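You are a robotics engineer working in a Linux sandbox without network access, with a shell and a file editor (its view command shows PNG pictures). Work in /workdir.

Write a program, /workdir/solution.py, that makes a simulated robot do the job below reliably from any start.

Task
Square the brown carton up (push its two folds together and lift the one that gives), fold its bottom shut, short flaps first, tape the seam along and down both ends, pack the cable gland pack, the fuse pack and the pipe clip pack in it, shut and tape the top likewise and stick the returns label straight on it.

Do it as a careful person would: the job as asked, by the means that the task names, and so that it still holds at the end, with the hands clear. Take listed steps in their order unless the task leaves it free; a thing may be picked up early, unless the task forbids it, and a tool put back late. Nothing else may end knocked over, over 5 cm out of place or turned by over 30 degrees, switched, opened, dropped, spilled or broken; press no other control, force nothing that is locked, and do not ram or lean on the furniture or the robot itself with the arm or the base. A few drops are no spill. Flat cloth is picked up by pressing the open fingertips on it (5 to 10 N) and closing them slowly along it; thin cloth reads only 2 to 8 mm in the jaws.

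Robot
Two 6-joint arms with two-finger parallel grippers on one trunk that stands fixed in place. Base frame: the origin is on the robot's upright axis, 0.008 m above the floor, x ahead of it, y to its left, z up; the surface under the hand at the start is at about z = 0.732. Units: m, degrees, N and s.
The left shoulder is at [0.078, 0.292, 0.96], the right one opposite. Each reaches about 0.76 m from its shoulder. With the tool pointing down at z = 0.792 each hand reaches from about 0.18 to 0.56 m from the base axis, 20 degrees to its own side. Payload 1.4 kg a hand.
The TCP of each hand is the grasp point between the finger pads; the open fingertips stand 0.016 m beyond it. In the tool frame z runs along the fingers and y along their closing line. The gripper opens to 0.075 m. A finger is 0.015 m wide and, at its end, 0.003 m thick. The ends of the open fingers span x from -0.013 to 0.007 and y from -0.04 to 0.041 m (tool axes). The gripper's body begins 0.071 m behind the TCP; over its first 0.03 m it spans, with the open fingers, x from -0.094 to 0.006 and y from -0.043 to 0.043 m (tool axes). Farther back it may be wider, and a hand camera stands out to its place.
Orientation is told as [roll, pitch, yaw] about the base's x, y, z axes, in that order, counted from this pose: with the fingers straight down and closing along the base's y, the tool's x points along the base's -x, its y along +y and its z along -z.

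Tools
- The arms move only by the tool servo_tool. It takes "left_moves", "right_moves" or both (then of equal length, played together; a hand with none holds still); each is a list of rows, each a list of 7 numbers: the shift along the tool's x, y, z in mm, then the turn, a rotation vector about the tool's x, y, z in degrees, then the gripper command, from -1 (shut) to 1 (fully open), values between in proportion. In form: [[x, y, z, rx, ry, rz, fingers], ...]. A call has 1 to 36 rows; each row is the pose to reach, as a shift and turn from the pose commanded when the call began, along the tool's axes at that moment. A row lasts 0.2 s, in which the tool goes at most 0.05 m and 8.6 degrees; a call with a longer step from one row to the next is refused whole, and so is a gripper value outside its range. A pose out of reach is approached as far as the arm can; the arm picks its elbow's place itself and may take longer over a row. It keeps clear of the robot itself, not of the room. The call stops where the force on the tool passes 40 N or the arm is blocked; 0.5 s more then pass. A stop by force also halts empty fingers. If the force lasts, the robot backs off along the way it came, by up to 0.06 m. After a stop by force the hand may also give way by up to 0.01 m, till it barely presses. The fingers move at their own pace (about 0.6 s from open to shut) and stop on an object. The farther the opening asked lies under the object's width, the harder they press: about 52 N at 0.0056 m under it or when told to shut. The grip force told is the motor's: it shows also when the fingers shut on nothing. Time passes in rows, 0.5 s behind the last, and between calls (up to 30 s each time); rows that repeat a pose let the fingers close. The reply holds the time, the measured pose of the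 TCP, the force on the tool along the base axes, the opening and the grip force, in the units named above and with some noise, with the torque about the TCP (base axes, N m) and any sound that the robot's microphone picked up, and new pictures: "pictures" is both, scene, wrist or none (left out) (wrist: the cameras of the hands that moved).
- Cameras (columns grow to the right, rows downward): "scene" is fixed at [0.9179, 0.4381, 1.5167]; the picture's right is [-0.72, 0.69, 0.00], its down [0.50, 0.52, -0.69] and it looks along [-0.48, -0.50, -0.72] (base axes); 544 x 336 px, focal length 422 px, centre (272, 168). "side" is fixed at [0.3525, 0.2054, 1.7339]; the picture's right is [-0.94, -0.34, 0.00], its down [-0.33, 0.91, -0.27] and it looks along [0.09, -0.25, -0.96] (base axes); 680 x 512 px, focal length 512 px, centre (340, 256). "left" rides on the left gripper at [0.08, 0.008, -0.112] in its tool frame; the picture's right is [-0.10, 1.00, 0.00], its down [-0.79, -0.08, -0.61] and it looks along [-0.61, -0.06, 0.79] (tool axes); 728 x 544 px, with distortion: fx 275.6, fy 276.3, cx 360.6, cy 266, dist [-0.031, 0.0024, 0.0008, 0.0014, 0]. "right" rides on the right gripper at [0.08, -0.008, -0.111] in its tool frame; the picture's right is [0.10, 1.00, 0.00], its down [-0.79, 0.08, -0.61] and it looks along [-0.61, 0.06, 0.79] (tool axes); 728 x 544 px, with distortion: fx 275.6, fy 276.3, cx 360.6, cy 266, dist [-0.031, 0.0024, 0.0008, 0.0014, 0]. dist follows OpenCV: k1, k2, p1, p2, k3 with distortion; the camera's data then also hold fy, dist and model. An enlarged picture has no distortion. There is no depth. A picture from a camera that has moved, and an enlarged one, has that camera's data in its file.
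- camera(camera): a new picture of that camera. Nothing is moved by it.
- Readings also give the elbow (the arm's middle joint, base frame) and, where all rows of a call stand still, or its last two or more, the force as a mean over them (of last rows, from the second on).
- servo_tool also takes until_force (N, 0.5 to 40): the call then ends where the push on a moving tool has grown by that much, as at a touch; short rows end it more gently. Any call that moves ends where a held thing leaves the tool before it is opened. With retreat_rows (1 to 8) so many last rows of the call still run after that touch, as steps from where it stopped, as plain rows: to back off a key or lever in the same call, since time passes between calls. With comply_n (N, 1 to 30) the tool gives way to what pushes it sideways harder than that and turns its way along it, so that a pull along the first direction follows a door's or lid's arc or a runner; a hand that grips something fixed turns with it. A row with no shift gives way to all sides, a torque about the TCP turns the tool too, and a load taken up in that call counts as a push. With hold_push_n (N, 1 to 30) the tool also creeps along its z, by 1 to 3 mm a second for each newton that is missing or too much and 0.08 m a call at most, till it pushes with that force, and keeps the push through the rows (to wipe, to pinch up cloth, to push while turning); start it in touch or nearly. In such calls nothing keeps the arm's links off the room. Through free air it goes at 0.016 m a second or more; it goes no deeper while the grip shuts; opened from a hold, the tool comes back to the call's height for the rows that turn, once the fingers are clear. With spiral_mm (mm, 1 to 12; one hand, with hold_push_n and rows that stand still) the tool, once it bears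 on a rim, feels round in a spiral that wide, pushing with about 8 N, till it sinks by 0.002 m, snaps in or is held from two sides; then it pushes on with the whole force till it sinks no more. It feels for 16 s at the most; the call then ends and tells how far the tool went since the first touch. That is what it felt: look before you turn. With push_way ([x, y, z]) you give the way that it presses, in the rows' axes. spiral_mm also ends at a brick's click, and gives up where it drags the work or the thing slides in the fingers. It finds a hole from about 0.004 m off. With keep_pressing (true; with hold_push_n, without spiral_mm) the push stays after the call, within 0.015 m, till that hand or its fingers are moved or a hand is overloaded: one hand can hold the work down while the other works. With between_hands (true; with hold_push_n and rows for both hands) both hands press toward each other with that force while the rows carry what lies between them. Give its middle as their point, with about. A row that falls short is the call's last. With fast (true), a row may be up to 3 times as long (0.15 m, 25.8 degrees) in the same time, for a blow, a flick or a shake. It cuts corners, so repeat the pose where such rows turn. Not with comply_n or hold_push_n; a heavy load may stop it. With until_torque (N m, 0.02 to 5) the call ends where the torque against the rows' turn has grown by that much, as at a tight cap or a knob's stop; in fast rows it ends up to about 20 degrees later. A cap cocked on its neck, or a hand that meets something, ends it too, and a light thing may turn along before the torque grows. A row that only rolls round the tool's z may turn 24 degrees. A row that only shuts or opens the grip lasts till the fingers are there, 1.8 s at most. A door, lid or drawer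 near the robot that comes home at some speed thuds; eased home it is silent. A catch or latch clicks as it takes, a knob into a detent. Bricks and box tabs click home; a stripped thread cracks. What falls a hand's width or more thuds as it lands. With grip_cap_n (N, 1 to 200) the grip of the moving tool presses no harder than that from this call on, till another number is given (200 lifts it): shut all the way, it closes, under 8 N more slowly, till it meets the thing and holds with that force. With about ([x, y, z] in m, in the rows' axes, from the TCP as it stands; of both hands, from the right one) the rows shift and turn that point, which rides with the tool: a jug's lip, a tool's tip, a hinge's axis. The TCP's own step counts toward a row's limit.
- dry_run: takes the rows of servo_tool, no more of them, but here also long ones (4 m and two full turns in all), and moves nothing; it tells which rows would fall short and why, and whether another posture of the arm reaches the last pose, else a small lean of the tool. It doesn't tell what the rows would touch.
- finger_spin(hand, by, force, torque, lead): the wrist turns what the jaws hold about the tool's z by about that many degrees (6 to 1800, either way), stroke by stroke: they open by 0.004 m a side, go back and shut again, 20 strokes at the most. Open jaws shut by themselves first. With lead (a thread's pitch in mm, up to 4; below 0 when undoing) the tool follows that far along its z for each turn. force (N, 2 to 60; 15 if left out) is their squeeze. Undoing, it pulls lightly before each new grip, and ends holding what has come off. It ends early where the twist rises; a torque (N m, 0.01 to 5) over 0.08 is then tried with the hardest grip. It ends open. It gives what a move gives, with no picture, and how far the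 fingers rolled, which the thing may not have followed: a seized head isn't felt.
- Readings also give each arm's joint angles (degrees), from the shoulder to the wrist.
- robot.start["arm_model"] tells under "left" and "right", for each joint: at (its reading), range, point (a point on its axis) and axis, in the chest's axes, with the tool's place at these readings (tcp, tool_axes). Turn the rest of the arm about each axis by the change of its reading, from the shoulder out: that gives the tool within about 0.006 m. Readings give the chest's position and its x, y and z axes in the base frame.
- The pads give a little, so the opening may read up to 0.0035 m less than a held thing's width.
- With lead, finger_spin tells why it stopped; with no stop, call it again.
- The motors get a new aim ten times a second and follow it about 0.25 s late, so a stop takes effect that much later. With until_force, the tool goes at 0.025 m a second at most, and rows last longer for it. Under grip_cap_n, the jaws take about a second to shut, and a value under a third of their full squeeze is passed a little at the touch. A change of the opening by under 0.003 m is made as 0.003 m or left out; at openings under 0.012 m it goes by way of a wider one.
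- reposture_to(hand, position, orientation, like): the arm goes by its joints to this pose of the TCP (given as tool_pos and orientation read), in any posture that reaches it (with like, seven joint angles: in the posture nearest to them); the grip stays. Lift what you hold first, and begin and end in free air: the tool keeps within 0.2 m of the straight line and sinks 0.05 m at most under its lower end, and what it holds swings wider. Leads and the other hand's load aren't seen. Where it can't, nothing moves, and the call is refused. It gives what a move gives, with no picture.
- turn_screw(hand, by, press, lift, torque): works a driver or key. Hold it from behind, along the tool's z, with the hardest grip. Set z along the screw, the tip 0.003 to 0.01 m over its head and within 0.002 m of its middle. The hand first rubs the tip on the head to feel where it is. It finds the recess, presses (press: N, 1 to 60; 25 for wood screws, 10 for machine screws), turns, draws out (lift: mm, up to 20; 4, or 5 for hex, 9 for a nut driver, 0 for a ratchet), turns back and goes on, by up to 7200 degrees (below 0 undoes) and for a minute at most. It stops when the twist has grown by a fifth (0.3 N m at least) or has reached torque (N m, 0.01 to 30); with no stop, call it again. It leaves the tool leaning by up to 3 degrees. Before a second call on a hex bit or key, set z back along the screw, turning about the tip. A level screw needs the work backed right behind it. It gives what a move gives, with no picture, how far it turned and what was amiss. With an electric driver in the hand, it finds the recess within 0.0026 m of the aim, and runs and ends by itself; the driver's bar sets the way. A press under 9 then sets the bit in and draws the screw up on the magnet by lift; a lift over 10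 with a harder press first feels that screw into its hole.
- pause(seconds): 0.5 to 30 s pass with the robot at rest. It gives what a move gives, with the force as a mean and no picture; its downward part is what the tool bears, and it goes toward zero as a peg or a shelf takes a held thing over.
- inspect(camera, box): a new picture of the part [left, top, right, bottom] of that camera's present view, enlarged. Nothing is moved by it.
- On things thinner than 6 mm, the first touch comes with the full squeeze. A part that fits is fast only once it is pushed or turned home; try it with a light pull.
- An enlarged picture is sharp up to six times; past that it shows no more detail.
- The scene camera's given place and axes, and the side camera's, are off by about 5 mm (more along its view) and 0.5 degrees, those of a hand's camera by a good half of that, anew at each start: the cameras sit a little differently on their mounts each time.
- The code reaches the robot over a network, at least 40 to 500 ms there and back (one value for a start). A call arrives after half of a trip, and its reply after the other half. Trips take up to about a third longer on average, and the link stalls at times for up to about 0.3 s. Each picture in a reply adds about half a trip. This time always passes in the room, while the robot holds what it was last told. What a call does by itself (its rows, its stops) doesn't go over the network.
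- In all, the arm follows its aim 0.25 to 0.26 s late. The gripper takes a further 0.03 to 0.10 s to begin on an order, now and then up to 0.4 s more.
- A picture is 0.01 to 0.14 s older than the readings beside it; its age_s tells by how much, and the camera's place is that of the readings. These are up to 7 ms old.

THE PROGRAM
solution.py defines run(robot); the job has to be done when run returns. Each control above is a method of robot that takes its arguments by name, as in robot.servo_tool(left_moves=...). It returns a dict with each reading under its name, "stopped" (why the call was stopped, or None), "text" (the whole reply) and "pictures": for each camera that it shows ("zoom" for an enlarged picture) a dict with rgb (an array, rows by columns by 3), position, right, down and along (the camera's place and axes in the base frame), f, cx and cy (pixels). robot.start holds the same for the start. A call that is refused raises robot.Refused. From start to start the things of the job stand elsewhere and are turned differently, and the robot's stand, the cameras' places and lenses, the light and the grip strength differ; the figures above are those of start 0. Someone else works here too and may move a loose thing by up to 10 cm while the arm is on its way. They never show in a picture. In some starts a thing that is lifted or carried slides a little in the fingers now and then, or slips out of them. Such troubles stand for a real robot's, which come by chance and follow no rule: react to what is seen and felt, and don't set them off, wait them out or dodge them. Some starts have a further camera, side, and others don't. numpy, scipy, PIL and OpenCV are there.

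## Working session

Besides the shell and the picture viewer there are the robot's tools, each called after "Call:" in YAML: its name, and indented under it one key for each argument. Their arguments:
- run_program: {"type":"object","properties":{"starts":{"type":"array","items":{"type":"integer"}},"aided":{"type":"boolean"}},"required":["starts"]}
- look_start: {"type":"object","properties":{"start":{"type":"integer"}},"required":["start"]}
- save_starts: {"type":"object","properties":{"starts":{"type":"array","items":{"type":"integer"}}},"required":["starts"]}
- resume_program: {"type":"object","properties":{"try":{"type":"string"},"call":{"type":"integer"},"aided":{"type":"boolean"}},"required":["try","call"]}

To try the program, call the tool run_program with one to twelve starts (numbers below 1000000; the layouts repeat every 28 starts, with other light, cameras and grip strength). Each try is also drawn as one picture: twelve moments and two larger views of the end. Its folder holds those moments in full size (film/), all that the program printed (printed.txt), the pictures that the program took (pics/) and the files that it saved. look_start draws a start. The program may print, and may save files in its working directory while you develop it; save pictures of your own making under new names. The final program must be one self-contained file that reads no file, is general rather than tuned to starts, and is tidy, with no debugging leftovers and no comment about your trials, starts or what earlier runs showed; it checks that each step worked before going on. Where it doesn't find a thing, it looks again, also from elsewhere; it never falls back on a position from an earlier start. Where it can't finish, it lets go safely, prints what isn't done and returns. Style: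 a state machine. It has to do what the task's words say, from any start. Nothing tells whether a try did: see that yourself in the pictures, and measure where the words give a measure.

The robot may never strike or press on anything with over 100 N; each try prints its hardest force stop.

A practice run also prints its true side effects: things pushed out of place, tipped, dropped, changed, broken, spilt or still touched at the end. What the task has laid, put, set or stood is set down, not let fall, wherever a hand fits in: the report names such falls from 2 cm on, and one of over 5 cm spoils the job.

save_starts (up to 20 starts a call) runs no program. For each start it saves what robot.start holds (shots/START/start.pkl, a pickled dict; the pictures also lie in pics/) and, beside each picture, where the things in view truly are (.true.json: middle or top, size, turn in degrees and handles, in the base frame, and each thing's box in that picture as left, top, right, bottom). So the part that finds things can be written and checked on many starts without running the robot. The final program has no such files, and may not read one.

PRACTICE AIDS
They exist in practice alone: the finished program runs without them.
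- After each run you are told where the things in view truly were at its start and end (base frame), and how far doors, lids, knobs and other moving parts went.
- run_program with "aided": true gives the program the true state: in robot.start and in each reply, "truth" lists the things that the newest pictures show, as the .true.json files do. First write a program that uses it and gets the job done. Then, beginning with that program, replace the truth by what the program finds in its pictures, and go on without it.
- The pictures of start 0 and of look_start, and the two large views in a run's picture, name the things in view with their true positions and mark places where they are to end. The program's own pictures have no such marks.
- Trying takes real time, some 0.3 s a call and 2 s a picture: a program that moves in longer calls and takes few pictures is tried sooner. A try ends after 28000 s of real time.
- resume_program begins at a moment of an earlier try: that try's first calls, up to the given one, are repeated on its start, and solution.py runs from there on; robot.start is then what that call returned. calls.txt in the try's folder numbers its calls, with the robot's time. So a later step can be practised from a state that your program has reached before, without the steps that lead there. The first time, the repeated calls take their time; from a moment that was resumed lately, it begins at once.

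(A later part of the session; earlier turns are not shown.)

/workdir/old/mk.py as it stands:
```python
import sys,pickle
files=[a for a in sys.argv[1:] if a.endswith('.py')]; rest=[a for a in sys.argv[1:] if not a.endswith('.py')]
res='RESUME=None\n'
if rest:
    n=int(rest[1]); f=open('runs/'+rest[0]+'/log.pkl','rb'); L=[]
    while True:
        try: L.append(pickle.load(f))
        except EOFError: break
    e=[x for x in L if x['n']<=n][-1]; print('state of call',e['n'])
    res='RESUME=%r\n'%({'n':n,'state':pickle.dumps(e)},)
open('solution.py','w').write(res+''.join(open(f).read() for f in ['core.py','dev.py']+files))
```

Call:
run_program:
  starts: [547,548,549,550,551,552,553,554]

```text
start 547: the program ran to its end; ended at 502 s after 372 calls; force stops 0; side effects: none; picture: runs/200_start547/film.png
truly, at the start (base frame, m): brown carton middle [0.476, -0.08, 0.737], turned -91.0 degrees; cable gland pack middle [0.307, 0.097, 0.755], turned -174.0 degrees; brown carton inside top [0.432, -0.08, 0.814], turned -91.0 degrees; fuse pack middle [0.309, 0.205, 0.745], turned -107.0 degrees; pipe clip pack middle [0.458, 0.253, 0.754], turned -90.0 degrees; returns label middle [0.566, 0.209, 0.81], turned -63.0 degrees; brown carton left bottom flap middle [0.392, -0.044, 0.743], turned to 0.0 degrees (shut 90.0, open 0.0); brown carton front bottom flap middle [0.387, -0.079, 0.737], turned to 0.0 degrees (shut 90.0, open 0.0); brown carton back bottom flap middle [0.385, -0.229, 0.746], turned to 0.0 degrees (shut 90.0, open 0.0); brown carton left wall middle [0.477, -0.045, 0.743], turned to 2.0 degrees (shut 90.0, open 0.0); brown carton right bottom flap middle [0.389, -0.264, 0.739], turned to -0.0 degrees (shut 90.0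, open 0.0); brown carton back wall middle [0.474, -0.23, 0.746], turned to 178.0 degrees (shut 90.0, open 0.0); label feeder middle [0.589, 0.221, 0.773], turned -63.0 degrees; brown carton right wall middle [0.473, -0.265, 0.739], turned to 2.0 degrees (shut 90.0, open 0.0); brown carton left top flap middle [0.562, -0.046, 0.743], turned to 0.0 degrees (shut 90.0, open 0.0); brown carton front top flap middle [0.565, -0.082, 0.737], turned to 0.0 degrees (shut 90.0, open 0.0)
truly, at the end (base frame, m): brown carton middle [0.377, -0.142, 0.862], turned -43.0 degrees; cable gland pack middle [0.363, 0.398, 0.755], turned 135.0 degrees; brown carton inside top [0.429, -0.085, 0.906], turned -43.0 degrees; fuse pack middle [0.309, 0.205, 0.745], turned -107.0 degrees; pipe clip pack middle [0.458, 0.253, 0.754], turned -90.0 degrees; returns label middle [0.566, 0.209, 0.81], turned -63.0 degrees; brown carton right wall middle [0.513, -0.164, 0.862], turned to 87.5 degrees (shut 90.0, open 0.0); brown carton right bottom flap middle [0.486, -0.137, 0.908], turned to 90.0 degrees (shut 90.0, open 0.0); brown carton left wall middle [0.349, -0.011, 0.862], turned to 87.5 degrees (shut 90.0, open 0.0); brown carton front bottom flap middle [0.403, -0.114, 0.912], turned to 90.3 degrees (shut 90.0, open 0.0); brown carton front top flap middle [0.377, -0.141, 0.773], turned to 1.5 degrees (shut 90.0, open 0.0); brown carton right top flap middle [0.513, -0.164, 0.777], turned to 0.0 degrees (shut 90.0, open 0.0); brown carton left bottom flap middle [0.376, -0.039, 0.908], turned to 90.0 degrees (shut 90.0, open 0.0); label feeder middle [0.589, 0.221, 0.773], turned -63.0 degrees; brown carton left top flap middle [0.349, -0.011, 0.777], turned to -0.0 degrees (shut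 90.0, open 0.0); brown carton back bottom flap middle [0.46, -0.061, 0.912], turned to 90.3 degrees (shut 90.0, open 0.0)
truly, parts that move: brown carton left bottom flap turns from 90 (shut) to 0 (open) degrees: 0 at the start, 0 to 113.2 on the way, 90 at the end; brown carton front bottom flap turns from 90 (shut) to 0 (open) degrees: 0 at the start, -1.7 to 90.3 on the way, 90.3 at the end; brown carton back bottom flap turns from 90 (shut) to 0 (open) degrees: 0 at the start, -8.4 to 90.3 on the way, 90.3 at the end; brown carton left wall turns from 90 (shut) to 0 (open) degrees: 2 at the start, 2 to 135 on the way, 87.5 at the end; brown carton right bottom flap turns from 90 (shut) to 0 (open) degrees: -0 at the start, -0 to 115.9 on the way, 90 at the end; brown carton back wall turns from 90 (shut) to 0 (open) degrees: 178 at the start, 45 to 178 on the way, 92.5 at the end; brown carton right wall turns from 90 (shut) to 0 (open) degrees: 2 at the start, 2 to 135 on the way, 87.5 at the end; brown carton left top flap turns from 90 (shut) to 0 (open) degrees: 0 at the start, 0 to 0 on the way, -0 at the end
park_gun: an arm has been stopped
recover: an arm has been stopped
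recover: the tape gun is out of reach
recover: the tape gun is out of reach
Not done: pack the cable gland pack, pack the fuse pack, pack the pipe clip pack, fold the top, tape the top, put the tape gun back, stick the label on straight.

start 548: the program ran to its end; ended at 1554 s after 816 calls; force stops 0; side effects: none; picture: runs/200_start548/film.png
truly, at the start (base frame, m): brown carton middle [0.505, -0.146, 0.751], turned -111.0 degrees; cable gland pack middle [0.361, 0.223, 0.769], turned -94.0 degrees; brown carton inside top [0.463, -0.13, 0.827], turned -111.0 degrees; fuse pack middle [0.491, 0.052, 0.759], turned -177.0 degrees; pipe clip pack middle [0.499, 0.215, 0.768], turned 175.0 degrees; returns label middle [0.615, 0.075, 0.824], turned -99.0 degrees; brown carton back bottom flap middle [0.368, -0.254, 0.76], turned to 0.0 degrees (shut 90.0, open 0.0); brown carton front bottom flap middle [0.422, -0.114, 0.751], turned to 0.0 degrees (shut 90.0, open 0.0); brown carton left bottom flap middle [0.438, -0.083, 0.757], turned to 0.0 degrees (shut 90.0, open 0.0); brown carton back wall middle [0.451, -0.286, 0.76], turned to 178.0 degrees (shut 90.0, open 0.0); brown carton left wall middle [0.517, -0.113, 0.757], turned to 2.0 degrees (shut 90.0, open 0.0); brown carton back top flap middle [0.534, -0.318, 0.76], turned to 0.0 degrees (shut 90.0, open 0.0); brown carton front top flap middle [0.588, -0.178, 0.751], turned to 0.0 degrees (shut 90.0, open 0.0); brown carton left top flap middle [0.597, -0.144, 0.757], turned to 0.0 degrees (shut 90.0, open 0.0)
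truly, at the end (base frame, m): brown carton middle [0.496, -0.039, 0.801], turned -42.0 degrees; cable gland pack middle [0.506, -0.1, 0.776], turned -44.0 degrees; brown carton inside top [0.445, -0.097, 0.757], turned -42.0 degrees; fuse pack middle [0.486, -0.134, 0.805], turned 138.0 degrees; pipe clip pack middle [0.461, -0.155, 0.775], turned 140.0 degrees; returns label middle [0.473, -0.074, 0.854], turned -131.0 degrees; brown carton back top flap middle [0.423, -0.129, 0.852], turned to 90.2 degrees (shut 90.0, open 0.0); brown carton back wall middle [0.398, -0.158, 0.801], turned to 92.1 degrees (shut 90.0, open 0.0); brown carton right top flap middle [0.501, -0.149, 0.848], turned to 90.0 degrees (shut 90.0, open 0.0); brown carton left top flap middle [0.393, -0.049, 0.848], turned to 90.0 degrees (shut 90.0, open 0.0); brown carton front top flap middle [0.471, -0.068, 0.852], turned to 90.3 degrees (shut 90.0, open 0.0); brown carton right wall middle [0.53, -0.173, 0.801], turned to 87.9 degrees (shut 90.0, open 0.0); brown carton back bottom flap middle [0.423, -0.129, 0.751], turned to 90.0 degrees (shut 90.0, open 0.0); brown carton left wall middle [0.363, -0.024, 0.801], turned to 87.9 degrees (shut 90.0, open 0.0); brown carton left bottom flap middle [0.393, -0.049, 0.754], turned to 89.7 degrees (shut 90.0, open 0.0); brown carton front bottom flap middle [0.471, -0.068, 0.751], turned to 90.0 degrees (shut 90.0, open 0.0)
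truly, parts that move: brown carton back bottom flap turns from 90 (shut) to 0 (open) degrees: 0 at the start, -8.5 to 90.3 on the way, 90 at the end; brown carton front bottom flap turns from 90 (shut) to 0 (open) degrees: 0 at the start, 0 to 90.3 on the way, 90 at the end; brown carton left bottom flap turns from 90 (shut) to 0 (open) degrees: 0 at the start, 0 to 121.5 on the way, 89.7 at the end; brown carton back wall turns from 90 (shut) to 0 (open) degrees: 178 at the start, 45 to 178 on the way, 92.1 at the end; brown carton left wall turns from 90 (shut) to 0 (open) degrees: 2 at the start, 2 to 135 on the way, 87.9 at the end; brown carton back top flap turns from 90 (shut) to 0 (open) degrees: 0 at the start, -0.3 to 90.3 on the way, 90.2 at the end; brown carton front top flap turns from 90 (shut) to 0 (open) degrees: 0 at the start, -9.2 to 90.3 on the way, 90.3 at the end; brown carton left top flap turns from 90 (shut) to 0 (open) degrees: 0 at the start, 0 to 118.6 on the way, 90 at the end
finish_tape: the tape has torn on the way
The job is done.

start 549: the program ran to its end; ended at 976 s after 713 calls; force stops 0; side effects: none; picture: runs/200_start549/film.png
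truly, at the start (base frame, m): brown carton middle [0.468, 0.028, 0.739], turned -73.0 degrees; cable gland pack middle [0.383, 0.209, 0.757], turned 0.0 degrees; brown carton inside top [0.425, 0.015, 0.815], turned -73.0 degrees; fuse pack middle [0.486, 0.23, 0.747], turned -74.0 degrees; pipe clip pack middle [0.488, 0.44, 0.756], turned -58.0 degrees; returns label middle [0.614, 0.271, 0.812], turned -113.0 degrees; brown carton front bottom flap middle [0.383, 0.002, 0.739], turned to 0.0 degrees (shut 90.0, open 0.0); brown carton left bottom flap middle [0.376, 0.037, 0.745], turned to 0.0 degrees (shut 90.0, open 0.0); brown carton back bottom flap middle [0.427, -0.141, 0.748], turned to 0.0 degrees (shut 90.0, open 0.0); brown carton left wall middle [0.457, 0.062, 0.745], turned to 2.0 degrees (shut 90.0, open 0.0); brown carton back wall middle [0.512, -0.115, 0.748], turned to 178.0 degrees (shut 90.0, open 0.0); brown carton left top flap middle [0.538, 0.087, 0.745], turned to 0.0 degrees (shut 90.0, open 0.0); brown carton front top flap middle [0.552, 0.055, 0.739], turned to 0.0 degrees (shut 90.0, open 0.0); brown carton back top flap middle [0.597, -0.089, 0.748], turned to 0.0 degrees (shut 90.0, open 0.0)
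truly, at the end (base frame, m): brown carton middle [0.522, -0.027, 0.789], turned -43.0 degrees; cable gland pack middle [0.539, -0.087, 0.764], turned -45.0 degrees; brown carton inside top [0.47, -0.083, 0.745], turned -43.0 degrees; fuse pack middle [0.52, -0.124, 0.793], turned -43.0 degrees; pipe clip pack middle [0.496, -0.141, 0.763], turned -43.0 degrees; returns label middle [0.496, -0.064, 0.842], turned -132.0 degrees; brown carton back top flap middle [0.447, -0.115, 0.84], turned to 90.2 degrees (shut 90.0, open 0.0); brown carton back wall middle [0.421, -0.143, 0.789], turned to 91.8 degrees (shut 90.0, open 0.0); brown carton right top flap middle [0.525, -0.135, 0.836], turned to 90.0 degrees (shut 90.0, open 0.0); brown carton left top flap middle [0.418, -0.034, 0.836], turned to 90.0 degrees (shut 90.0, open 0.0); brown carton front top flap middle [0.496, -0.055, 0.84], turned to 90.3 degrees (shut 90.0, open 0.0); brown carton back bottom flap middle [0.447, -0.115, 0.739], turned to 90.0 degrees (shut 90.0, open 0.0); brown carton right wall middle [0.554, -0.161, 0.789], turned to 88.2 degrees (shut 90.0, open 0.0); brown carton left wall middle [0.389, -0.009, 0.789], turned to 88.2 degrees (shut 90.0, open 0.0); brown carton left bottom flap middle [0.418, -0.034, 0.742], turned to 89.7 degrees (shut 90.0, open 0.0); brown carton front bottom flap middle [0.496, -0.055, 0.739], turned to 90.0 degrees (shut 90.0, open 0.0)
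truly, parts that move: brown carton front bottom flap turns from 90 (shut) to 0 (open) degrees: 0 at the start, -4.1 to 90.3 on the way, 90 at the end; brown carton left bottom flap turns from 90 (shut) to 0 (open) degrees: 0 at the start, 0 to 113.4 on the way, 89.7 at the end; brown carton back bottom flap turns from 90 (shut) to 0 (open) degrees: 0 at the start, -7.6 to 90.3 on the way, 90 at the end; brown carton left wall turns from 90 (shut) to 0 (open) degrees: 2 at the start, 2 to 135 on the way, 88.2 at the end; brown carton back wall turns from 90 (shut) to 0 (open) degrees: 178 at the start, 45 to 178 on the way, 91.8 at the end; brown carton left top flap turns from 90 (shut) to 0 (open) degrees: 0 at the start, 0 to 115.2 on the way, 90 at the end; brown carton front top flap turns from 90 (shut) to 0 (open) degrees: 0 at the start, -9.6 to 90.3 on the way, 90.3 at the end; brown carton back top flap turns from 90 (shut) to 0 (open) degrees: 0 at the start, -1 to 90.3 on the way, 90.2 at the end
The job is done.

start 550: the program ran to its end; ended at 1005 s after 737 calls; force stops 0; side effects: none; picture: runs/200_start550/film.png
truly, at the start (base frame, m): brown carton middle [0.478, -0.11, 0.739], turned -102.0 degrees; cable gland pack middle [0.405, 0.27, 0.758], turned -130.0 degrees; brown carton inside top [0.434, -0.101, 0.816], turned -102.0 degrees; fuse pack middle [0.537, 0.034, 0.748], turned 172.0 degrees; pipe clip pack middle [0.553, 0.306, 0.757], turned -66.0 degrees; returns label middle [0.634, 0.128, 0.813], turned -102.0 degrees; brown carton front bottom flap middle [0.391, -0.093, 0.739], turned to 0.0 degrees (shut 90.0, open 0.0); brown carton left bottom flap middle [0.402, -0.059, 0.746], turned to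 0.0 degrees (shut 90.0, open 0.0); brown carton back bottom flap middle [0.361, -0.24, 0.749], turned to 0.0 degrees (shut 90.0, open 0.0); brown carton left wall middle [0.485, -0.076, 0.746], turned to 2.0 degrees (shut 90.0, open 0.0); brown carton back wall middle [0.448, -0.257, 0.749], turned to 178.0 degrees (shut 90.0, open 0.0); brown carton left top flap middle [0.568, -0.093, 0.746], turned to 0.0 degrees (shut 90.0, open 0.0); brown carton front top flap middle [0.565, -0.128, 0.739], turned to 0.0 degrees (shut 90.0, open 0.0); brown carton back top flap middle [0.535, -0.275, 0.749], turned to 0.0 degrees (shut 90.0, open 0.0)
truly, at the end (base frame, m): brown carton middle [0.503, -0.037, 0.79], turned -41.0 degrees; cable gland pack middle [0.522, -0.101, 0.765], turned 131.0 degrees; brown carton inside top [0.453, -0.095, 0.745], turned -41.0 degrees; fuse pack middle [0.496, -0.133, 0.794], turned 138.0 degrees; pipe clip pack middle [0.471, -0.149, 0.764], turned -40.0 degrees; returns label middle [0.478, -0.07, 0.843], turned -131.0 degrees; brown carton back top flap middle [0.431, -0.128, 0.841], turned to 90.2 degrees (shut 90.0, open 0.0); brown carton back wall middle [0.407, -0.157, 0.79], turned to 92.1 degrees (shut 90.0, open 0.0); brown carton right top flap middle [0.51, -0.146, 0.837], turned to 90.0 degrees (shut 90.0, open 0.0); brown carton left top flap middle [0.4, -0.048, 0.837], turned to 90.0 degrees (shut 90.0, open 0.0); brown carton front top flap middle [0.478, -0.066, 0.841], turned to 90.3 degrees (shut 90.0, open 0.0); brown carton right wall middle [0.539, -0.17, 0.79], turned to 87.9 degrees (shut 90.0, open 0.0); brown carton back bottom flap middle [0.431, -0.128, 0.739], turned to 90.0 degrees (shut 90.0, open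 0.0); brown carton left wall middle [0.37, -0.024, 0.79], turned to 87.9 degrees (shut 90.0, open 0.0); blue tape gun middle [0.4, -0.544, 0.767], turned -2.0 degrees; brown carton left bottom flap middle [0.4, -0.048, 0.743], turned to 89.7 degrees (shut 90.0, open 0.0)
truly, parts that move: brown carton front bottom flap turns from 90 (shut) to 0 (open) degrees: 0 at the start, -2.1 to 90.3 on the way, 90 at the end; brown carton left bottom flap turns from 90 (shut) to 0 (open) degrees: 0 at the start, 0 to 111.4 on the way, 89.7 at the end; brown carton back bottom flap turns from 90 (shut) to 0 (open) degrees: 0 at the start, -8.2 to 90.3 on the way, 90 at the end; brown carton left wall turns from 90 (shut) to 0 (open) degrees: 2 at the start, 2 to 135 on the way, 87.9 at the end; brown carton back wall turns from 90 (shut) to 0 (open) degrees: 178 at the start, 45 to 178 on the way, 92.1 at the end; brown carton left top flap turns from 90 (shut) to 0 (open) degrees: 0 at the start, 0 to 118.3 on the way, 90 at the end; brown carton front top flap turns from 90 (shut) to 0 (open) degrees: 0 at the start, -8.2 to 90.3 on the way, 90.3 at the end; brown carton back top flap turns from 90 (shut) to 0 (open) degrees: 0 at the start, -0.7 to 90.3 on the way, 90.2 at the end
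The job is done.

start 551: the program ran to its end; ended at 1062 s after 582 calls; force stops 1, the hardest at 40 N; side effects: pk gun is still touched; picture: runs/200_start551/film.png
truly, at the start (base frame, m): brown carton middle [0.483, -0.108, 0.735], turned -93.0 degrees; cable gland pack middle [0.333, 0.147, 0.753], turned -81.0 degrees; brown carton inside top [0.438, -0.106, 0.812], turned -93.0 degrees; fuse pack middle [0.45, 0.123, 0.743], turned -141.0 degrees; pipe clip pack middle [0.387, 0.307, 0.752], turned -129.0 degrees; returns label middle [0.557, 0.201, 0.809], turned -91.0 degrees; brown carton left bottom flap middle [0.399, -0.069, 0.742], turned to 0.0 degrees (shut 90.0, open 0.0); brown carton front bottom flap middle [0.394, -0.104, 0.735], turned to 0.0 degrees (shut 90.0, open 0.0); brown carton back bottom flap middle [0.387, -0.254, 0.744], turned to 0.0 degrees (shut 90.0, open 0.0); brown carton left wall middle [0.484, -0.073, 0.742], turned to 2.0 degrees (shut 90.0, open 0.0); brown carton right bottom flap middle [0.389, -0.289, 0.738], turned to -0.0 degrees (shut 90.0, open 0.0); brown carton back wall middle [0.476, -0.258, 0.744], turned to 178.0 degrees (shut 90.0, open 0.0); brown carton right wall middle [0.474, -0.293, 0.738], turned to 2.0 degrees (shut 90.0, open 0.0); brown carton left top flap middle [0.569, -0.077, 0.742], turned to 0.0 degrees (shut 90.0, open 0.0); brown carton front top flap middle [0.571, -0.112, 0.735], turned to 0.0 degrees (shut 90.0, open 0.0); brown carton back top flap middle [0.565, -0.262, 0.744], turned to 0.0 degrees (shut 90.0, open 0.0)
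truly, at the end (base frame, m): brown carton middle [0.374, -0.149, 0.86], turned -43.0 degrees; cable gland pack middle [0.526, 0.416, 0.753], turned -45.0 degrees; brown carton inside top [0.426, -0.093, 0.904], turned -43.0 degrees; fuse pack middle [0.385, 0.456, 0.743], turned 165.0 degrees; pipe clip pack middle [0.387, 0.307, 0.752], turned -129.0 degrees; returns label middle [0.557, 0.201, 0.809], turned -91.0 degrees; blue tape gun middle [0.413, -0.402, 0.762], turned -127.0 degrees; brown carton front top flap middle [0.374, -0.148, 0.771], turned to 1.1 degrees (shut 90.0, open 0.0); brown carton right top flap middle [0.51, -0.17, 0.775], turned to -0.0 degrees (shut 90.0, open 0.0); brown carton right wall middle [0.51, -0.17, 0.86], turned to 87.5 degrees (shut 90.0, open 0.0); brown carton right bottom flap middle [0.483, -0.143, 0.907], turned to 88.7 degrees (shut 90.0, open 0.0); brown carton front bottom flap middle [0.394, -0.127, 0.934], turned to 53.0 degrees (shut 90.0, open 0.0); brown carton left wall middle [0.346, -0.019, 0.86], turned to 87.5 degrees (shut 90.0, open 0.0); brown carton left bottom flap middle [0.373, -0.046, 0.907], turned to 88.7 degrees (shut 90.0, open 0.0); brown carton back bottom flap middle [0.462, -0.063, 0.934], turned to 53.0 degrees (shut 90.0, open 0.0); brown carton back top flap middle [0.482, -0.04, 0.771], turned to 0.6 degrees (shut 90.0, open 0.0)
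truly, parts that move: brown carton left bottom flap turns from 90 (shut) to 0 (open) degrees: 0 at the start, 0 to 114.7 on the way, 88.7 at the end; brown carton front bottom flap turns from 90 (shut) to 0 (open) degrees: 0 at the start, 0 to 90.3 on the way, 53 at the end; brown carton back bottom flap turns from 90 (shut) to 0 (open) degrees: 0 at the start, -8.8 to 90.3 on the way, 53 at the end; brown carton left wall turns from 90 (shut) to 0 (open) degrees: 2 at the start, 2 to 135 on the way, 87.5 at the end; brown carton right bottom flap turns from 90 (shut) to 0 (open) degrees: -0 at the start, -0 to 114.8 on the way, 88.7 at the end; brown carton back wall turns from 90 (shut) to 0 (open) degrees: 178 at the start, 45 to 178 on the way, 92.5 at the end; brown carton right wall turns from 90 (shut) to 0 (open) degrees: 2 at the start, 2 to 135 on the way, 87.5 at the end; brown carton left top flap turns from 90 (shut) to 0 (open) degrees: 0 at the start, 0 to 0 on the way, 0 at the end
start_tape: an arm has been stopped
recover: the tape gun cannot be set right
recover: the tape gun cannot be set right
recover: an arm has been stopped
Not done: tape the bottom, pack the cable gland pack, pack the fuse pack, pack the pipe clip pack, fold the top, tape the top, put the tape gun back, stick the label on straight.

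start 552: the program ran to its end; ended at 1022 s after 762 calls; force stops 0; side effects: none; picture: runs/200_start552/film.png
truly, at the start (base frame, m): brown carton middle [0.435, -0.019, 0.748], turned -68.0 degrees; cable gland pack middle [0.222, 0.295, 0.766], turned 113.0 degrees; brown carton inside top [0.394, -0.036, 0.824], turned -68.0 degrees; fuse pack middle [0.321, 0.326, 0.756], turned 40.0 degrees; pipe clip pack middle [0.415, 0.523, 0.765], turned 49.0 degrees; returns label middle [0.495, 0.363, 0.821], turned -74.0 degrees; brown carton left bottom flap middle [0.343, -0.019, 0.754], turned to 0.0 degrees (shut 90.0, open 0.0); brown carton front bottom flap middle [0.353, -0.053, 0.748], turned to 0.0 degrees (shut 90.0, open 0.0); brown carton left wall middle [0.422, 0.013, 0.754], turned to 2.0 degrees (shut 90.0, open 0.0); label feeder middle [0.519, 0.37, 0.783], turned -74.0 degrees; brown carton back bottom flap middle [0.41, -0.191, 0.757], turned to 0.0 degrees (shut 90.0, open 0.0); brown carton left top flap middle [0.5, 0.046, 0.754], turned to 0.0 degrees (shut 90.0, open 0.0); brown carton back wall middle [0.492, -0.158, 0.757], turned to 178.0 degrees (shut 90.0, open 0.0); brown carton front top flap middle [0.517, 0.015, 0.748], turned to 0.0 degrees (shut 90.0, open 0.0); brown carton back top flap middle [0.574, -0.124, 0.757], turned to 0.0 degrees (shut 90.0, open 0.0)
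truly, at the end (base frame, m): brown carton middle [0.501, -0.031, 0.798], turned -43.0 degrees; cable gland pack middle [0.511, -0.09, 0.773], turned -50.0 degrees; brown carton inside top [0.448, -0.086, 0.754], turned -43.0 degrees; fuse pack middle [0.489, -0.12, 0.802], turned -46.0 degrees; pipe clip pack middle [0.459, -0.143, 0.772], turned -42.0 degrees; returns label middle [0.472, -0.057, 0.851], turned -133.0 degrees; brown carton back top flap middle [0.425, -0.118, 0.849], turned to 90.2 degrees (shut 90.0, open 0.0); brown carton back wall middle [0.399, -0.146, 0.798], turned to 92.0 degrees (shut 90.0, open 0.0); brown carton right top flap middle [0.503, -0.14, 0.845], turned to 90.0 degrees (shut 90.0, open 0.0); label feeder middle [0.52, 0.37, 0.783], turned -74.0 degrees; brown carton left top flap middle [0.397, -0.037, 0.845], turned to 90.0 degrees (shut 90.0, open 0.0); brown carton front top flap middle [0.475, -0.058, 0.849], turned to 90.3 degrees (shut 90.0, open 0.0); brown carton right wall middle [0.531, -0.165, 0.798], turned to 88.0 degrees (shut 90.0, open 0.0); brown carton back bottom flap middle [0.425, -0.118, 0.748], turned to 90.0 degrees (shut 90.0, open 0.0); brown carton left wall middle [0.369, -0.012, 0.798], turned to 88.0 degrees (shut 90.0, open 0.0); brown carton left bottom flap middle [0.397, -0.037, 0.751], turned to 89.7 degrees (shut 90.0, open 0.0)
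truly, parts that move: brown carton left bottom flap turns from 90 (shut) to 0 (open) degrees: 0 at the start, 0 to 117.9 on the way, 89.7 at the end; brown carton front bottom flap turns from 90 (shut) to 0 (open) degrees: 0 at the start, -2.5 to 90.3 on the way, 90 at the end; brown carton left wall turns from 90 (shut) to 0 (open) degrees: 2 at the start, 2 to 135 on the way, 88 at the end; brown carton back bottom flap turns from 90 (shut) to 0 (open) degrees: 0 at the start, -9.3 to 90.3 on the way, 90 at the end; brown carton left top flap turns from 90 (shut) to 0 (open) degrees: 0 at the start, 0 to 116.8 on the way, 90 at the end; brown carton back wall turns from 90 (shut) to 0 (open) degrees: 178 at the start, 45 to 178 on the way, 92 at the end; brown carton front top flap turns from 90 (shut) to 0 (open) degrees: 0 at the start, -9.7 to 90.3 on the way, 90.3 at the end; brown carton back top flap turns from 90 (shut) to 0 (open) degrees: 0 at the start, -0.4 to 90.3 on the way, 90.2 at the end
take_pack: the left arm has no room
The job is done.

start 553: the program ran to its end; ended at 961 s after 738 calls; force stops 0; side effects: none; picture: runs/200_start553/film.png
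truly, at the start (base frame, m): brown carton middle [0.396, -0.005, 0.742], turned -69.0 degrees; cable gland pack middle [0.306, 0.358, 0.76], turned -68.0 degrees; brown carton inside top [0.354, -0.021, 0.819], turned -69.0 degrees; fuse pack middle [0.484, 0.485, 0.75], turned -54.0 degrees; pipe clip pack middle [0.546, 0.209, 0.759], turned 132.0 degrees; returns label middle [0.544, 0.347, 0.816], turned -82.0 degrees; brown carton left bottom flap middle [0.304, -0.003, 0.749], turned to 0.0 degrees (shut 90.0, open 0.0); brown carton front bottom flap middle [0.313, -0.037, 0.742], turned to 0.0 degrees (shut 90.0, open 0.0); brown carton left wall middle [0.383, 0.028, 0.749], turned to 2.0 degrees (shut 90.0, open 0.0); brown carton back bottom flap middle [0.368, -0.177, 0.751], turned to 0.0 degrees (shut 90.0, open 0.0); brown carton back wall middle [0.45, -0.145, 0.751], turned to 178.0 degrees (shut 90.0, open 0.0); brown carton left top flap middle [0.462, 0.058, 0.749], turned to 0.0 degrees (shut 90.0, open 0.0); brown carton front top flap middle [0.479, 0.027, 0.742], turned to 0.0 degrees (shut 90.0, open 0.0); label feeder middle [0.569, 0.351, 0.778], turned -82.0 degrees; brown carton back top flap middle [0.533, -0.113, 0.751], turned to 0.0 degrees (shut 90.0, open 0.0)
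truly, at the end (base frame, m): brown carton middle [0.499, -0.028, 0.793], turned -43.0 degrees; cable gland pack middle [0.505, -0.084, 0.767], turned -50.0 degrees; brown carton inside top [0.446, -0.084, 0.748], turned -43.0 degrees; fuse pack middle [0.489, -0.12, 0.797], turned -44.0 degrees; pipe clip pack middle [0.455, -0.136, 0.766], turned 135.0 degrees; returns label middle [0.474, -0.061, 0.845], turned -132.0 degrees; brown carton back top flap middle [0.423, -0.116, 0.843], turned to 90.2 degrees (shut 90.0, open 0.0); brown carton back wall middle [0.397, -0.144, 0.793], turned to 92.0 degrees (shut 90.0, open 0.0); brown carton right top flap middle [0.501, -0.137, 0.84], turned to 90.0 degrees (shut 90.0, open 0.0); brown carton left top flap middle [0.395, -0.035, 0.84], turned to 90.0 degrees (shut 90.0, open 0.0); brown carton front top flap middle [0.473, -0.056, 0.843], turned to 90.3 degrees (shut 90.0, open 0.0); brown carton right wall middle [0.53, -0.163, 0.793], turned to 88.0 degrees (shut 90.0, open 0.0); brown carton back bottom flap middle [0.423, -0.116, 0.742], turned to 90.0 degrees (shut 90.0, open 0.0); label feeder middle [0.569, 0.351, 0.778], turned -82.0 degrees; brown carton left wall middle [0.366, -0.01, 0.793], turned to 88.0 degrees (shut 90.0, open 0.0); brown carton left bottom flap middle [0.395, -0.035, 0.746], turned to 89.7 degrees (shut 90.0, open 0.0)
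truly, parts that move: brown carton left bottom flap turns from 90 (shut) to 0 (open) degrees: 0 at the start, 0 to 114.1 on the way, 89.7 at the end; brown carton front bottom flap turns from 90 (shut) to 0 (open) degrees: 0 at the start, -5 to 90.3 on the way, 90 at the end; brown carton left wall turns from 90 (shut) to 0 (open) degrees: 2 at the start, 2 to 135 on the way, 88 at the end; brown carton back bottom flap turns from 90 (shut) to 0 (open) degrees: 0 at the start, -9.1 to 90.3 on the way, 90 at the end; brown carton back wall turns from 90 (shut) to 0 (open) degrees: 178 at the start, 45 to 178 on the way, 92 at the end; brown carton left top flap turns from 90 (shut) to 0 (open) degrees: 0 at the start, 0 to 118.4 on the way, 90 at the end; brown carton front top flap turns from 90 (shut) to 0 (open) degrees: 0 at the start, -10 to 90.3 on the way, 90.3 at the end; brown carton back top flap turns from 90 (shut) to 0 (open) degrees: 0 at the start, -0.4 to 90.3 on the way, 90.2 at the end
The job is done.

start 554: the program ran to its end; ended at 938 s after 701 calls; force stops 0; side effects: none; picture: runs/200_start554/film.png
truly, at the start (base frame, m): brown carton middle [0.388, 0.018, 0.742], turned -83.0 degrees; cable gland pack middle [0.334, 0.222, 0.76], turned -67.0 degrees; brown carton inside top [0.344, 0.013, 0.818], turned -83.0 degrees; fuse pack middle [0.437, 0.199, 0.75], turned -172.0 degrees; pipe clip pack middle [0.287, 0.366, 0.759], turned -46.0 degrees; returns label middle [0.553, 0.252, 0.815], turned -97.0 degrees; brown carton front bottom flap middle [0.3, 0.008, 0.742], turned to 0.0 degrees (shut 90.0, open 0.0); brown carton left bottom flap middle [0.299, 0.043, 0.748], turned to 0.0 degrees (shut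 90.0, open 0.0); brown carton back bottom flap middle [0.318, -0.141, 0.751], turned to 0.0 degrees (shut 90.0, open 0.0); brown carton left wall middle [0.384, 0.053, 0.748], turned to 2.0 degrees (shut 90.0, open 0.0); brown carton back wall middle [0.406, -0.13, 0.751], turned to 178.0 degrees (shut 90.0, open 0.0); brown carton left top flap middle [0.468, 0.064, 0.748], turned to 0.0 degrees (shut 90.0, open 0.0); brown carton front top flap middle [0.476, 0.029, 0.742], turned to 0.0 degrees (shut 90.0, open 0.0); brown carton back top flap middle [0.494, -0.12, 0.751], turned to 0.0 degrees (shut 90.0, open 0.0); label feeder middle [0.579, 0.249, 0.777], turned -97.0 degrees
truly, at the end (base frame, m): brown carton middle [0.488, -0.025, 0.792], turned -44.0 degrees; brown carton inside top [0.435, -0.081, 0.748], turned -44.0 degrees; fuse pack middle [0.472, -0.113, 0.796], turned 134.0 degrees; pipe clip pack middle [0.448, -0.139, 0.766], turned -44.0 degrees; returns label middle [0.466, -0.061, 0.845], turned -134.0 degrees; brown carton back top flap middle [0.412, -0.112, 0.843], turned to 90.2 degrees (shut 90.0, open 0.0); brown carton back wall middle [0.385, -0.139, 0.792], turned to 92.0 degrees (shut 90.0, open 0.0); brown carton right top flap middle [0.489, -0.135, 0.839], turned to 90.0 degrees (shut 90.0, open 0.0); brown carton left top flap middle [0.385, -0.03, 0.839], turned to 90.0 degrees (shut 90.0, open 0.0); brown carton front top flap middle [0.462, -0.053, 0.843], turned to 90.3 degrees (shut 90.0, open 0.0); brown carton right wall middle [0.517, -0.16, 0.792], turned to 88.0 degrees (shut 90.0, open 0.0); brown carton back bottom flap middle [0.412, -0.112, 0.742], turned to 90.0 degrees (shut 90.0, open 0.0); brown carton left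 wall middle [0.356, -0.005, 0.792], turned to 88.0 degrees (shut 90.0, open 0.0); label feeder middle [0.579, 0.249, 0.777], turned -97.0 degrees; brown carton left bottom flap middle [0.385, -0.03, 0.745], turned to 89.7 degrees (shut 90.0, open 0.0); brown carton front bottom flap middle [0.462, -0.053, 0.742], turned to 90.0 degrees (shut 90.0, open 0.0)
truly, parts that move: brown carton front bottom flap turns from 90 (shut) to 0 (open) degrees: 0 at the start, 0 to 90.3 on the way, 90 at the end; brown carton left bottom flap turns from 90 (shut) to 0 (open) degrees: 0 at the start, 0 to 116.1 on the way, 89.7 at the end; brown carton back bottom flap turns from 90 (shut) to 0 (open) degrees: 0 at the start, -9 to 90.3 on the way, 90 at the end; brown carton left wall turns from 90 (shut) to 0 (open) degrees: 2 at the start, 2 to 135 on the way, 88 at the end; brown carton back wall turns from 90 (shut) to 0 (open) degrees: 178 at the start, 45 to 178 on the way, 92 at the end; brown carton left top flap turns from 90 (shut) to 0 (open) degrees: 0 at the start, 0 to 114.1 on the way, 90 at the end; brown carton front top flap turns from 90 (shut) to 0 (open) degrees: 0 at the start, -9.5 to 90.3 on the way, 90.3 at the end; brown carton back top flap turns from 90 (shut) to 0 (open) degrees: 0 at the start, -1.1 to 90.3 on the way, 90.2 at the end
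The job is done.
```

```bash
cd /workdir && timeout 570 python3 ver.py 199 2>&1 | tail -5; cp v/m.png v/m199.png
```

```text
(no output)
```

View /workdir/v/m199.png

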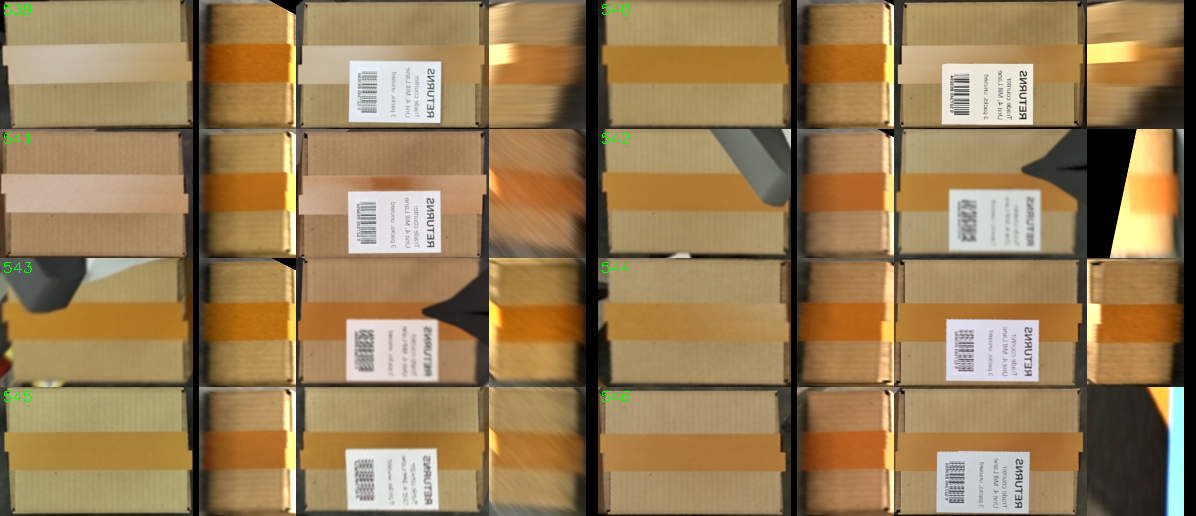

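View /workdir/runs/200_start547/film.png

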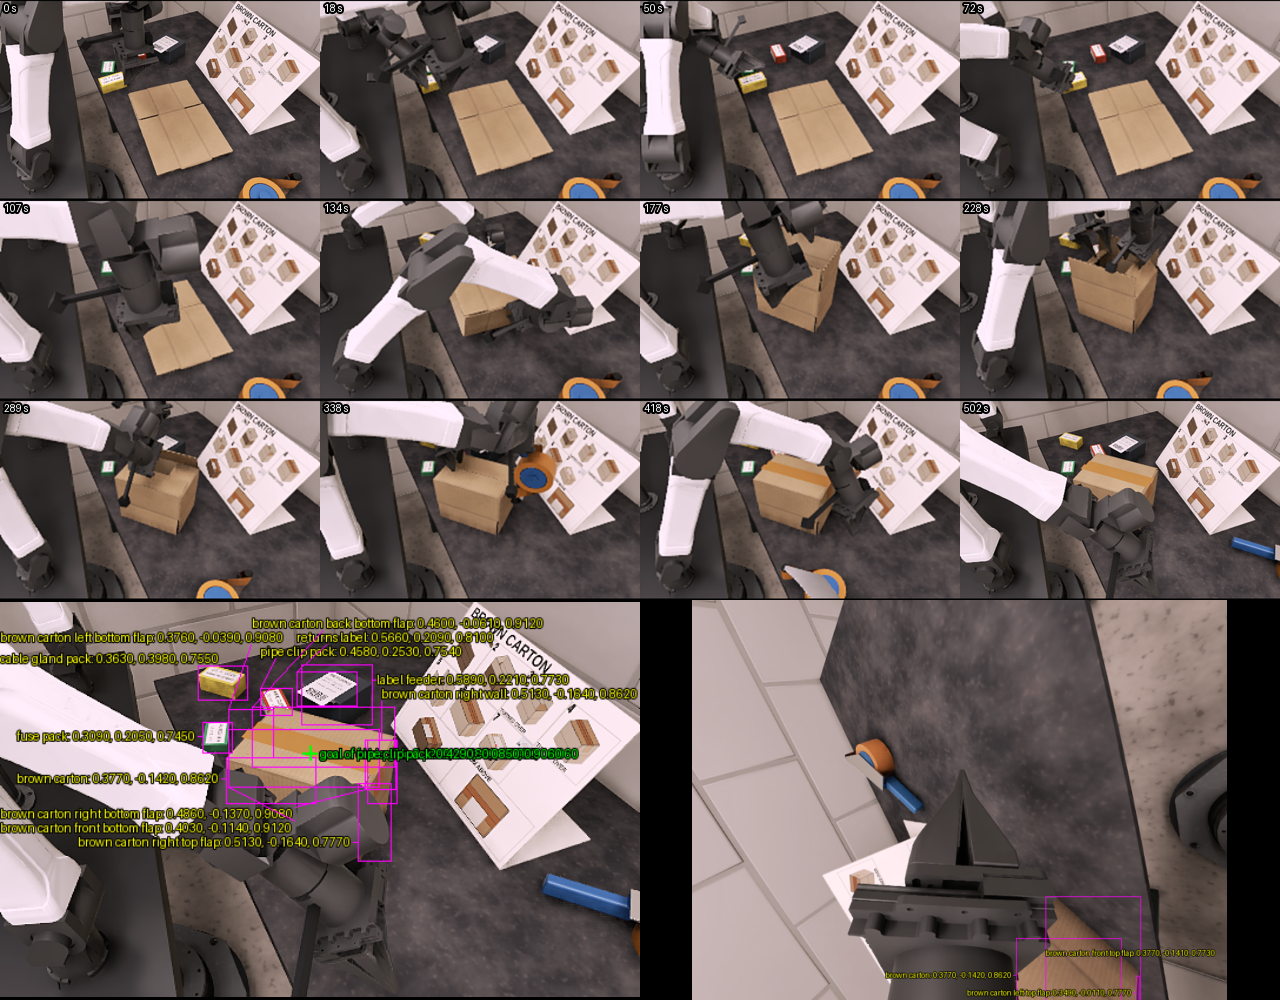

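View /workdir/runs/200_start551/film.png

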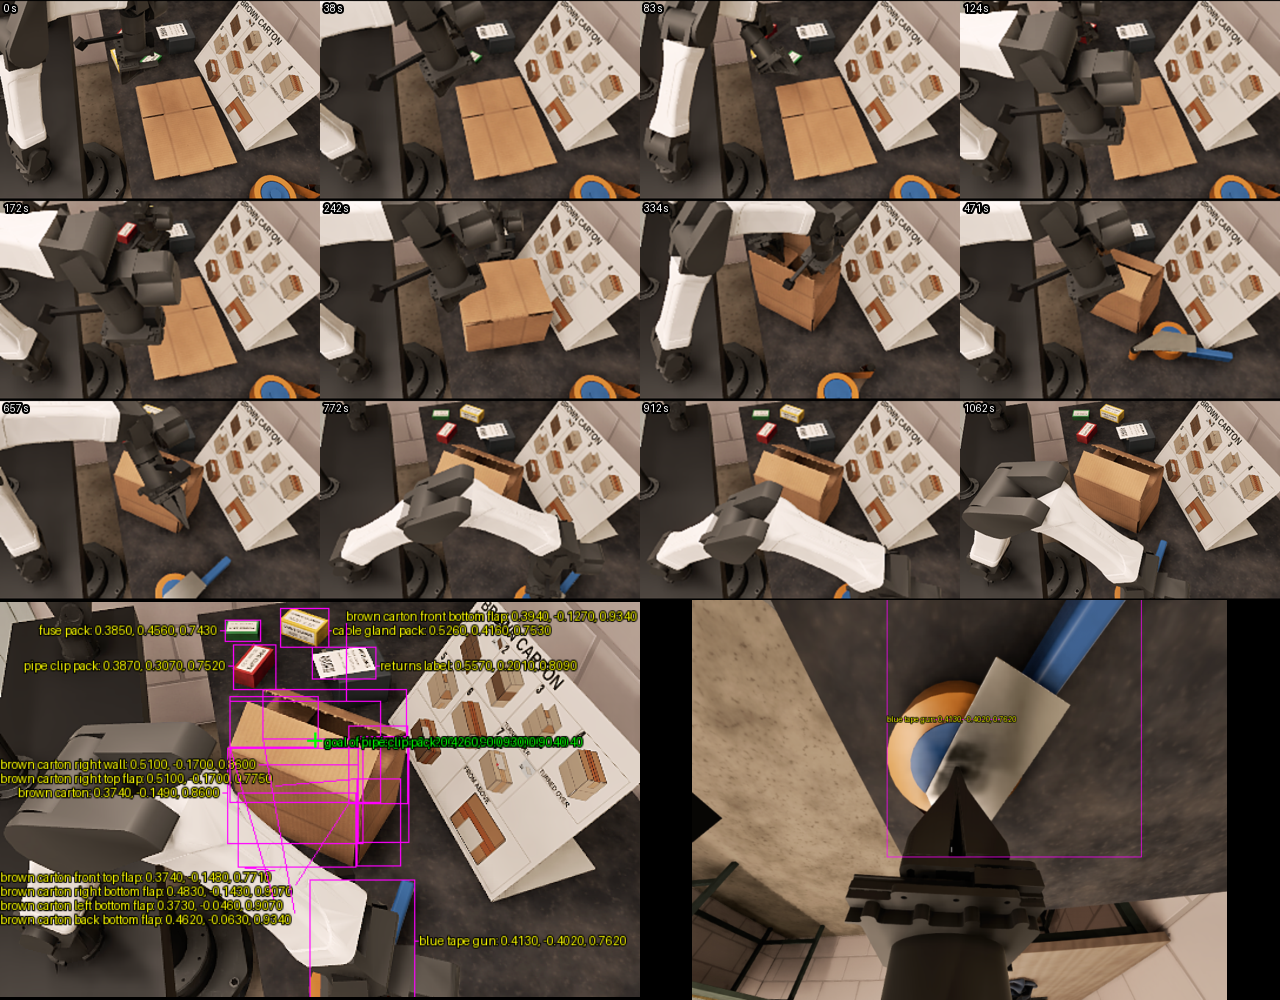

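```bash
cd /workdir && tail -62 runs/200_start547/calls.txt | awk '{printf "%s:%s:%s ",$1,$2,substr($4,1,3)}'; echo; ls runs/200_start547/pics | grep png | tail -22 | tr '\n' ' '; echo; sed -n 255,582p runs/200_start551/calls.txt | awk '{printf "%s:%s:%s ",$1,$2,substr($4,1,1)}' | cut -c1-1500; echo; ls runs/200_start551/pics | grep png | tail -90 | tr '\n' ' '; ls runs/200_start551
```

```text
311:407.8:ser 312:408.5:rep 313:409.3:ser 314:410.1:ser 315:410.8:rep 316:413.8:ser 317:414.6:ser 318:416.0:ser 319:416.0:cam 320:417.7:ser 321:417.8:cam 322:419.8:ser 323:419.9:cam 324:423.7:ser 325:424.5:ser 326:425.8:ser 327:427.8:ser 328:429.8:ser 329:432.4:ser 330:433.8:ser 331:433.8:cam 332:436.9:ser 333:436.9:cam 334:438.7:ser 335:438.7:cam 336:446.8:ser 337:447.6:ser 338:448.4:ser 339:449.1:ser 340:450.0:ser 341:451.6:ser 342:454.1:ser 343:455.2:ser 344:455.2:cam 345:461.2:ser 346:462.0:ser 347:463.0:ser 348:463.8:rep 349:464.6:ser 350:465.3:ser 351:466.1:rep 352:470.3:ser 353:471.0:ser 354:472.6:ser 355:472.7:cam 356:474.4:ser 357:474.4:cam 358:477.9:ser 359:477.9:cam 360:483.7:ser 361:483.8:cam 362:487.2:ser 363:488.0:ser 364:488.8:ser 365:494.2:ser 366:494.9:ser 367:497.3:ser 368:497.4:cam 369:499.1:ser 370:499.2:cam 371:501.8:ser 372:501.9:cam 
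278_zoom.png 279_left.png 289_zoom.png 290_zoom.png 292_right.png 311_zoom.png 312_zoom.png 313_left.png 354_right.png 357_right.png 359_right.png 367_right.png 369_right.png 371_right.png 381_right.png 393_right.png 395_right.png 397_right.png 399_right.png 407_right.png 409_right.png 411_right.png 
255:407.2:s 256:412.9:p 257:415.4:s 258:415.7:i 259:416.2:i 260:416.6:c 261:417.1:c 262:423.8:s 263:424.1:c 264:425.3:s 265:426.3:s 266:427.3:s 267:428.3:s 268:430.1:s 269:431.0:s 270:433.6:s 271:434.8:s 272:435.1:c 273:435.7:i 274:436.1:i 275:436.6:c 276:440.0:s 277:440.3:i 278:440.7:i 279:441.2:c 280:443.0:s 281:444.0:s 282:445.2:s 283:446.4:s 284:447.6:s 285:448.8:s 286:450.0:s 287:451.2:s 288:452.8:s 289:453.1:i 290:453.5:i 291:459.0:s 292:460.6:s 293:462.3:s 294:463.3:r 295:465.9:s 296:466.9:s 297:467.9:s 298:468.9:s 299:469.9:s 300:471.0:s 301:472.5:s 302:474.0:s 303:475.0:s 304:476.5:s 305:477.5:s 306:478.9:s 307:479.9:r 308:482.5:s 309:486.1:s 310:487.7:s 311:488.0:c 312:490.0:s 313:490.3:c 314:492.9:s 315:493.2:c 316:498.4:s 317:499.4:s 318:501.2:s 319:505.4:s 320:507.4:s 321:509.8:s 322:511.6:s 323:511.8:c 324:514.9:s 325:515.1:c 326:518.8:s 327:519.0:c 328:528.3:s 329:529.3:s 330:531.1:s 331:533.5:s 332:535.5:s 333:538.1:s 334:539.5:s 335:539.8:c 336:542.8:s 337:543.1:c 338:545.3:s 339:545.6:c 340:553.2:s 341:554.2:s 342:556.0:s 343:558.2:s 344:560.4:s 345:563.2:s 346:564.9:s 347:565.2:c 348:568.6:s 349:568.9:c 350:571.1:s 351:571.4:c 352:576.0:s 353:577.0:s 354:578.8:s 355:581.0:s 356:583.1:s 357:586.8:s 358:588.2:s 359:588.5:c 360:591.9:s 361:592.2:c 362:595.0:s 363:595.3:c 364:599.9:s 365:600.2:c 366:611.3:s 367:612.3:s 368:614.1:s 369:616.7:s 370:618.9:s 371:621.7:s 372:623.4:s 373:623.6:c 374:627.1:s 375:627.3:c 376:630.9:s 377:631.1:c 378:637.2:s 379:638.2:s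 

251_left.png 252_right.png 260_zoom.png 261_zoom.png 263_right.png 280_zoom.png 281_zoom.png 282_left.png 293_zoom.png 294_zoom.png 295_left.png 296_right.png 299_right.png 308_right.png 309_zoom.png 310_zoom.png 311_left.png 313_zoom.png 314_zoom.png 315_left.png 326_zoom.png 327_zoom.png 349_right.png 351_right.png 353_right.png 362_right.png 364_right.png 366_right.png 375_right.png 377_right.png 379_right.png 388_right.png 390_right.png 392_right.png 401_right.png 403_right.png 405_right.png 407_right.png 416_right.png 418_right.png 420_right.png 428_right.png 430_right.png 433_right.png 442_right.png 444_right.png 446_right.png 449_right.png 457_right.png 459_right.png 461_right.png 475_right.png 477_right.png 479_right.png 481_right.png 491_right.png 493_right.png 495_right.png 503_right.png 505_right.png 507_right.png 516_right.png 518_right.png 520_right.png 529_right.png 532_right.png 534_right.png 542_right.png 544_right.png 546_right.png 548_right.png 557_right.png 559_right.png 561_right.png 569_right.png 571_right.png 573_right.png 575_right.png 584_right.png 586_right.png 588_right.png 601_right.png 603_right.png 605_right.png 614_right.png 616_right.png 618_right.png 626_right.png 628_right.png 630_right.png calls.txt
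film
film.png
pics
printed.txt
solution.py
```

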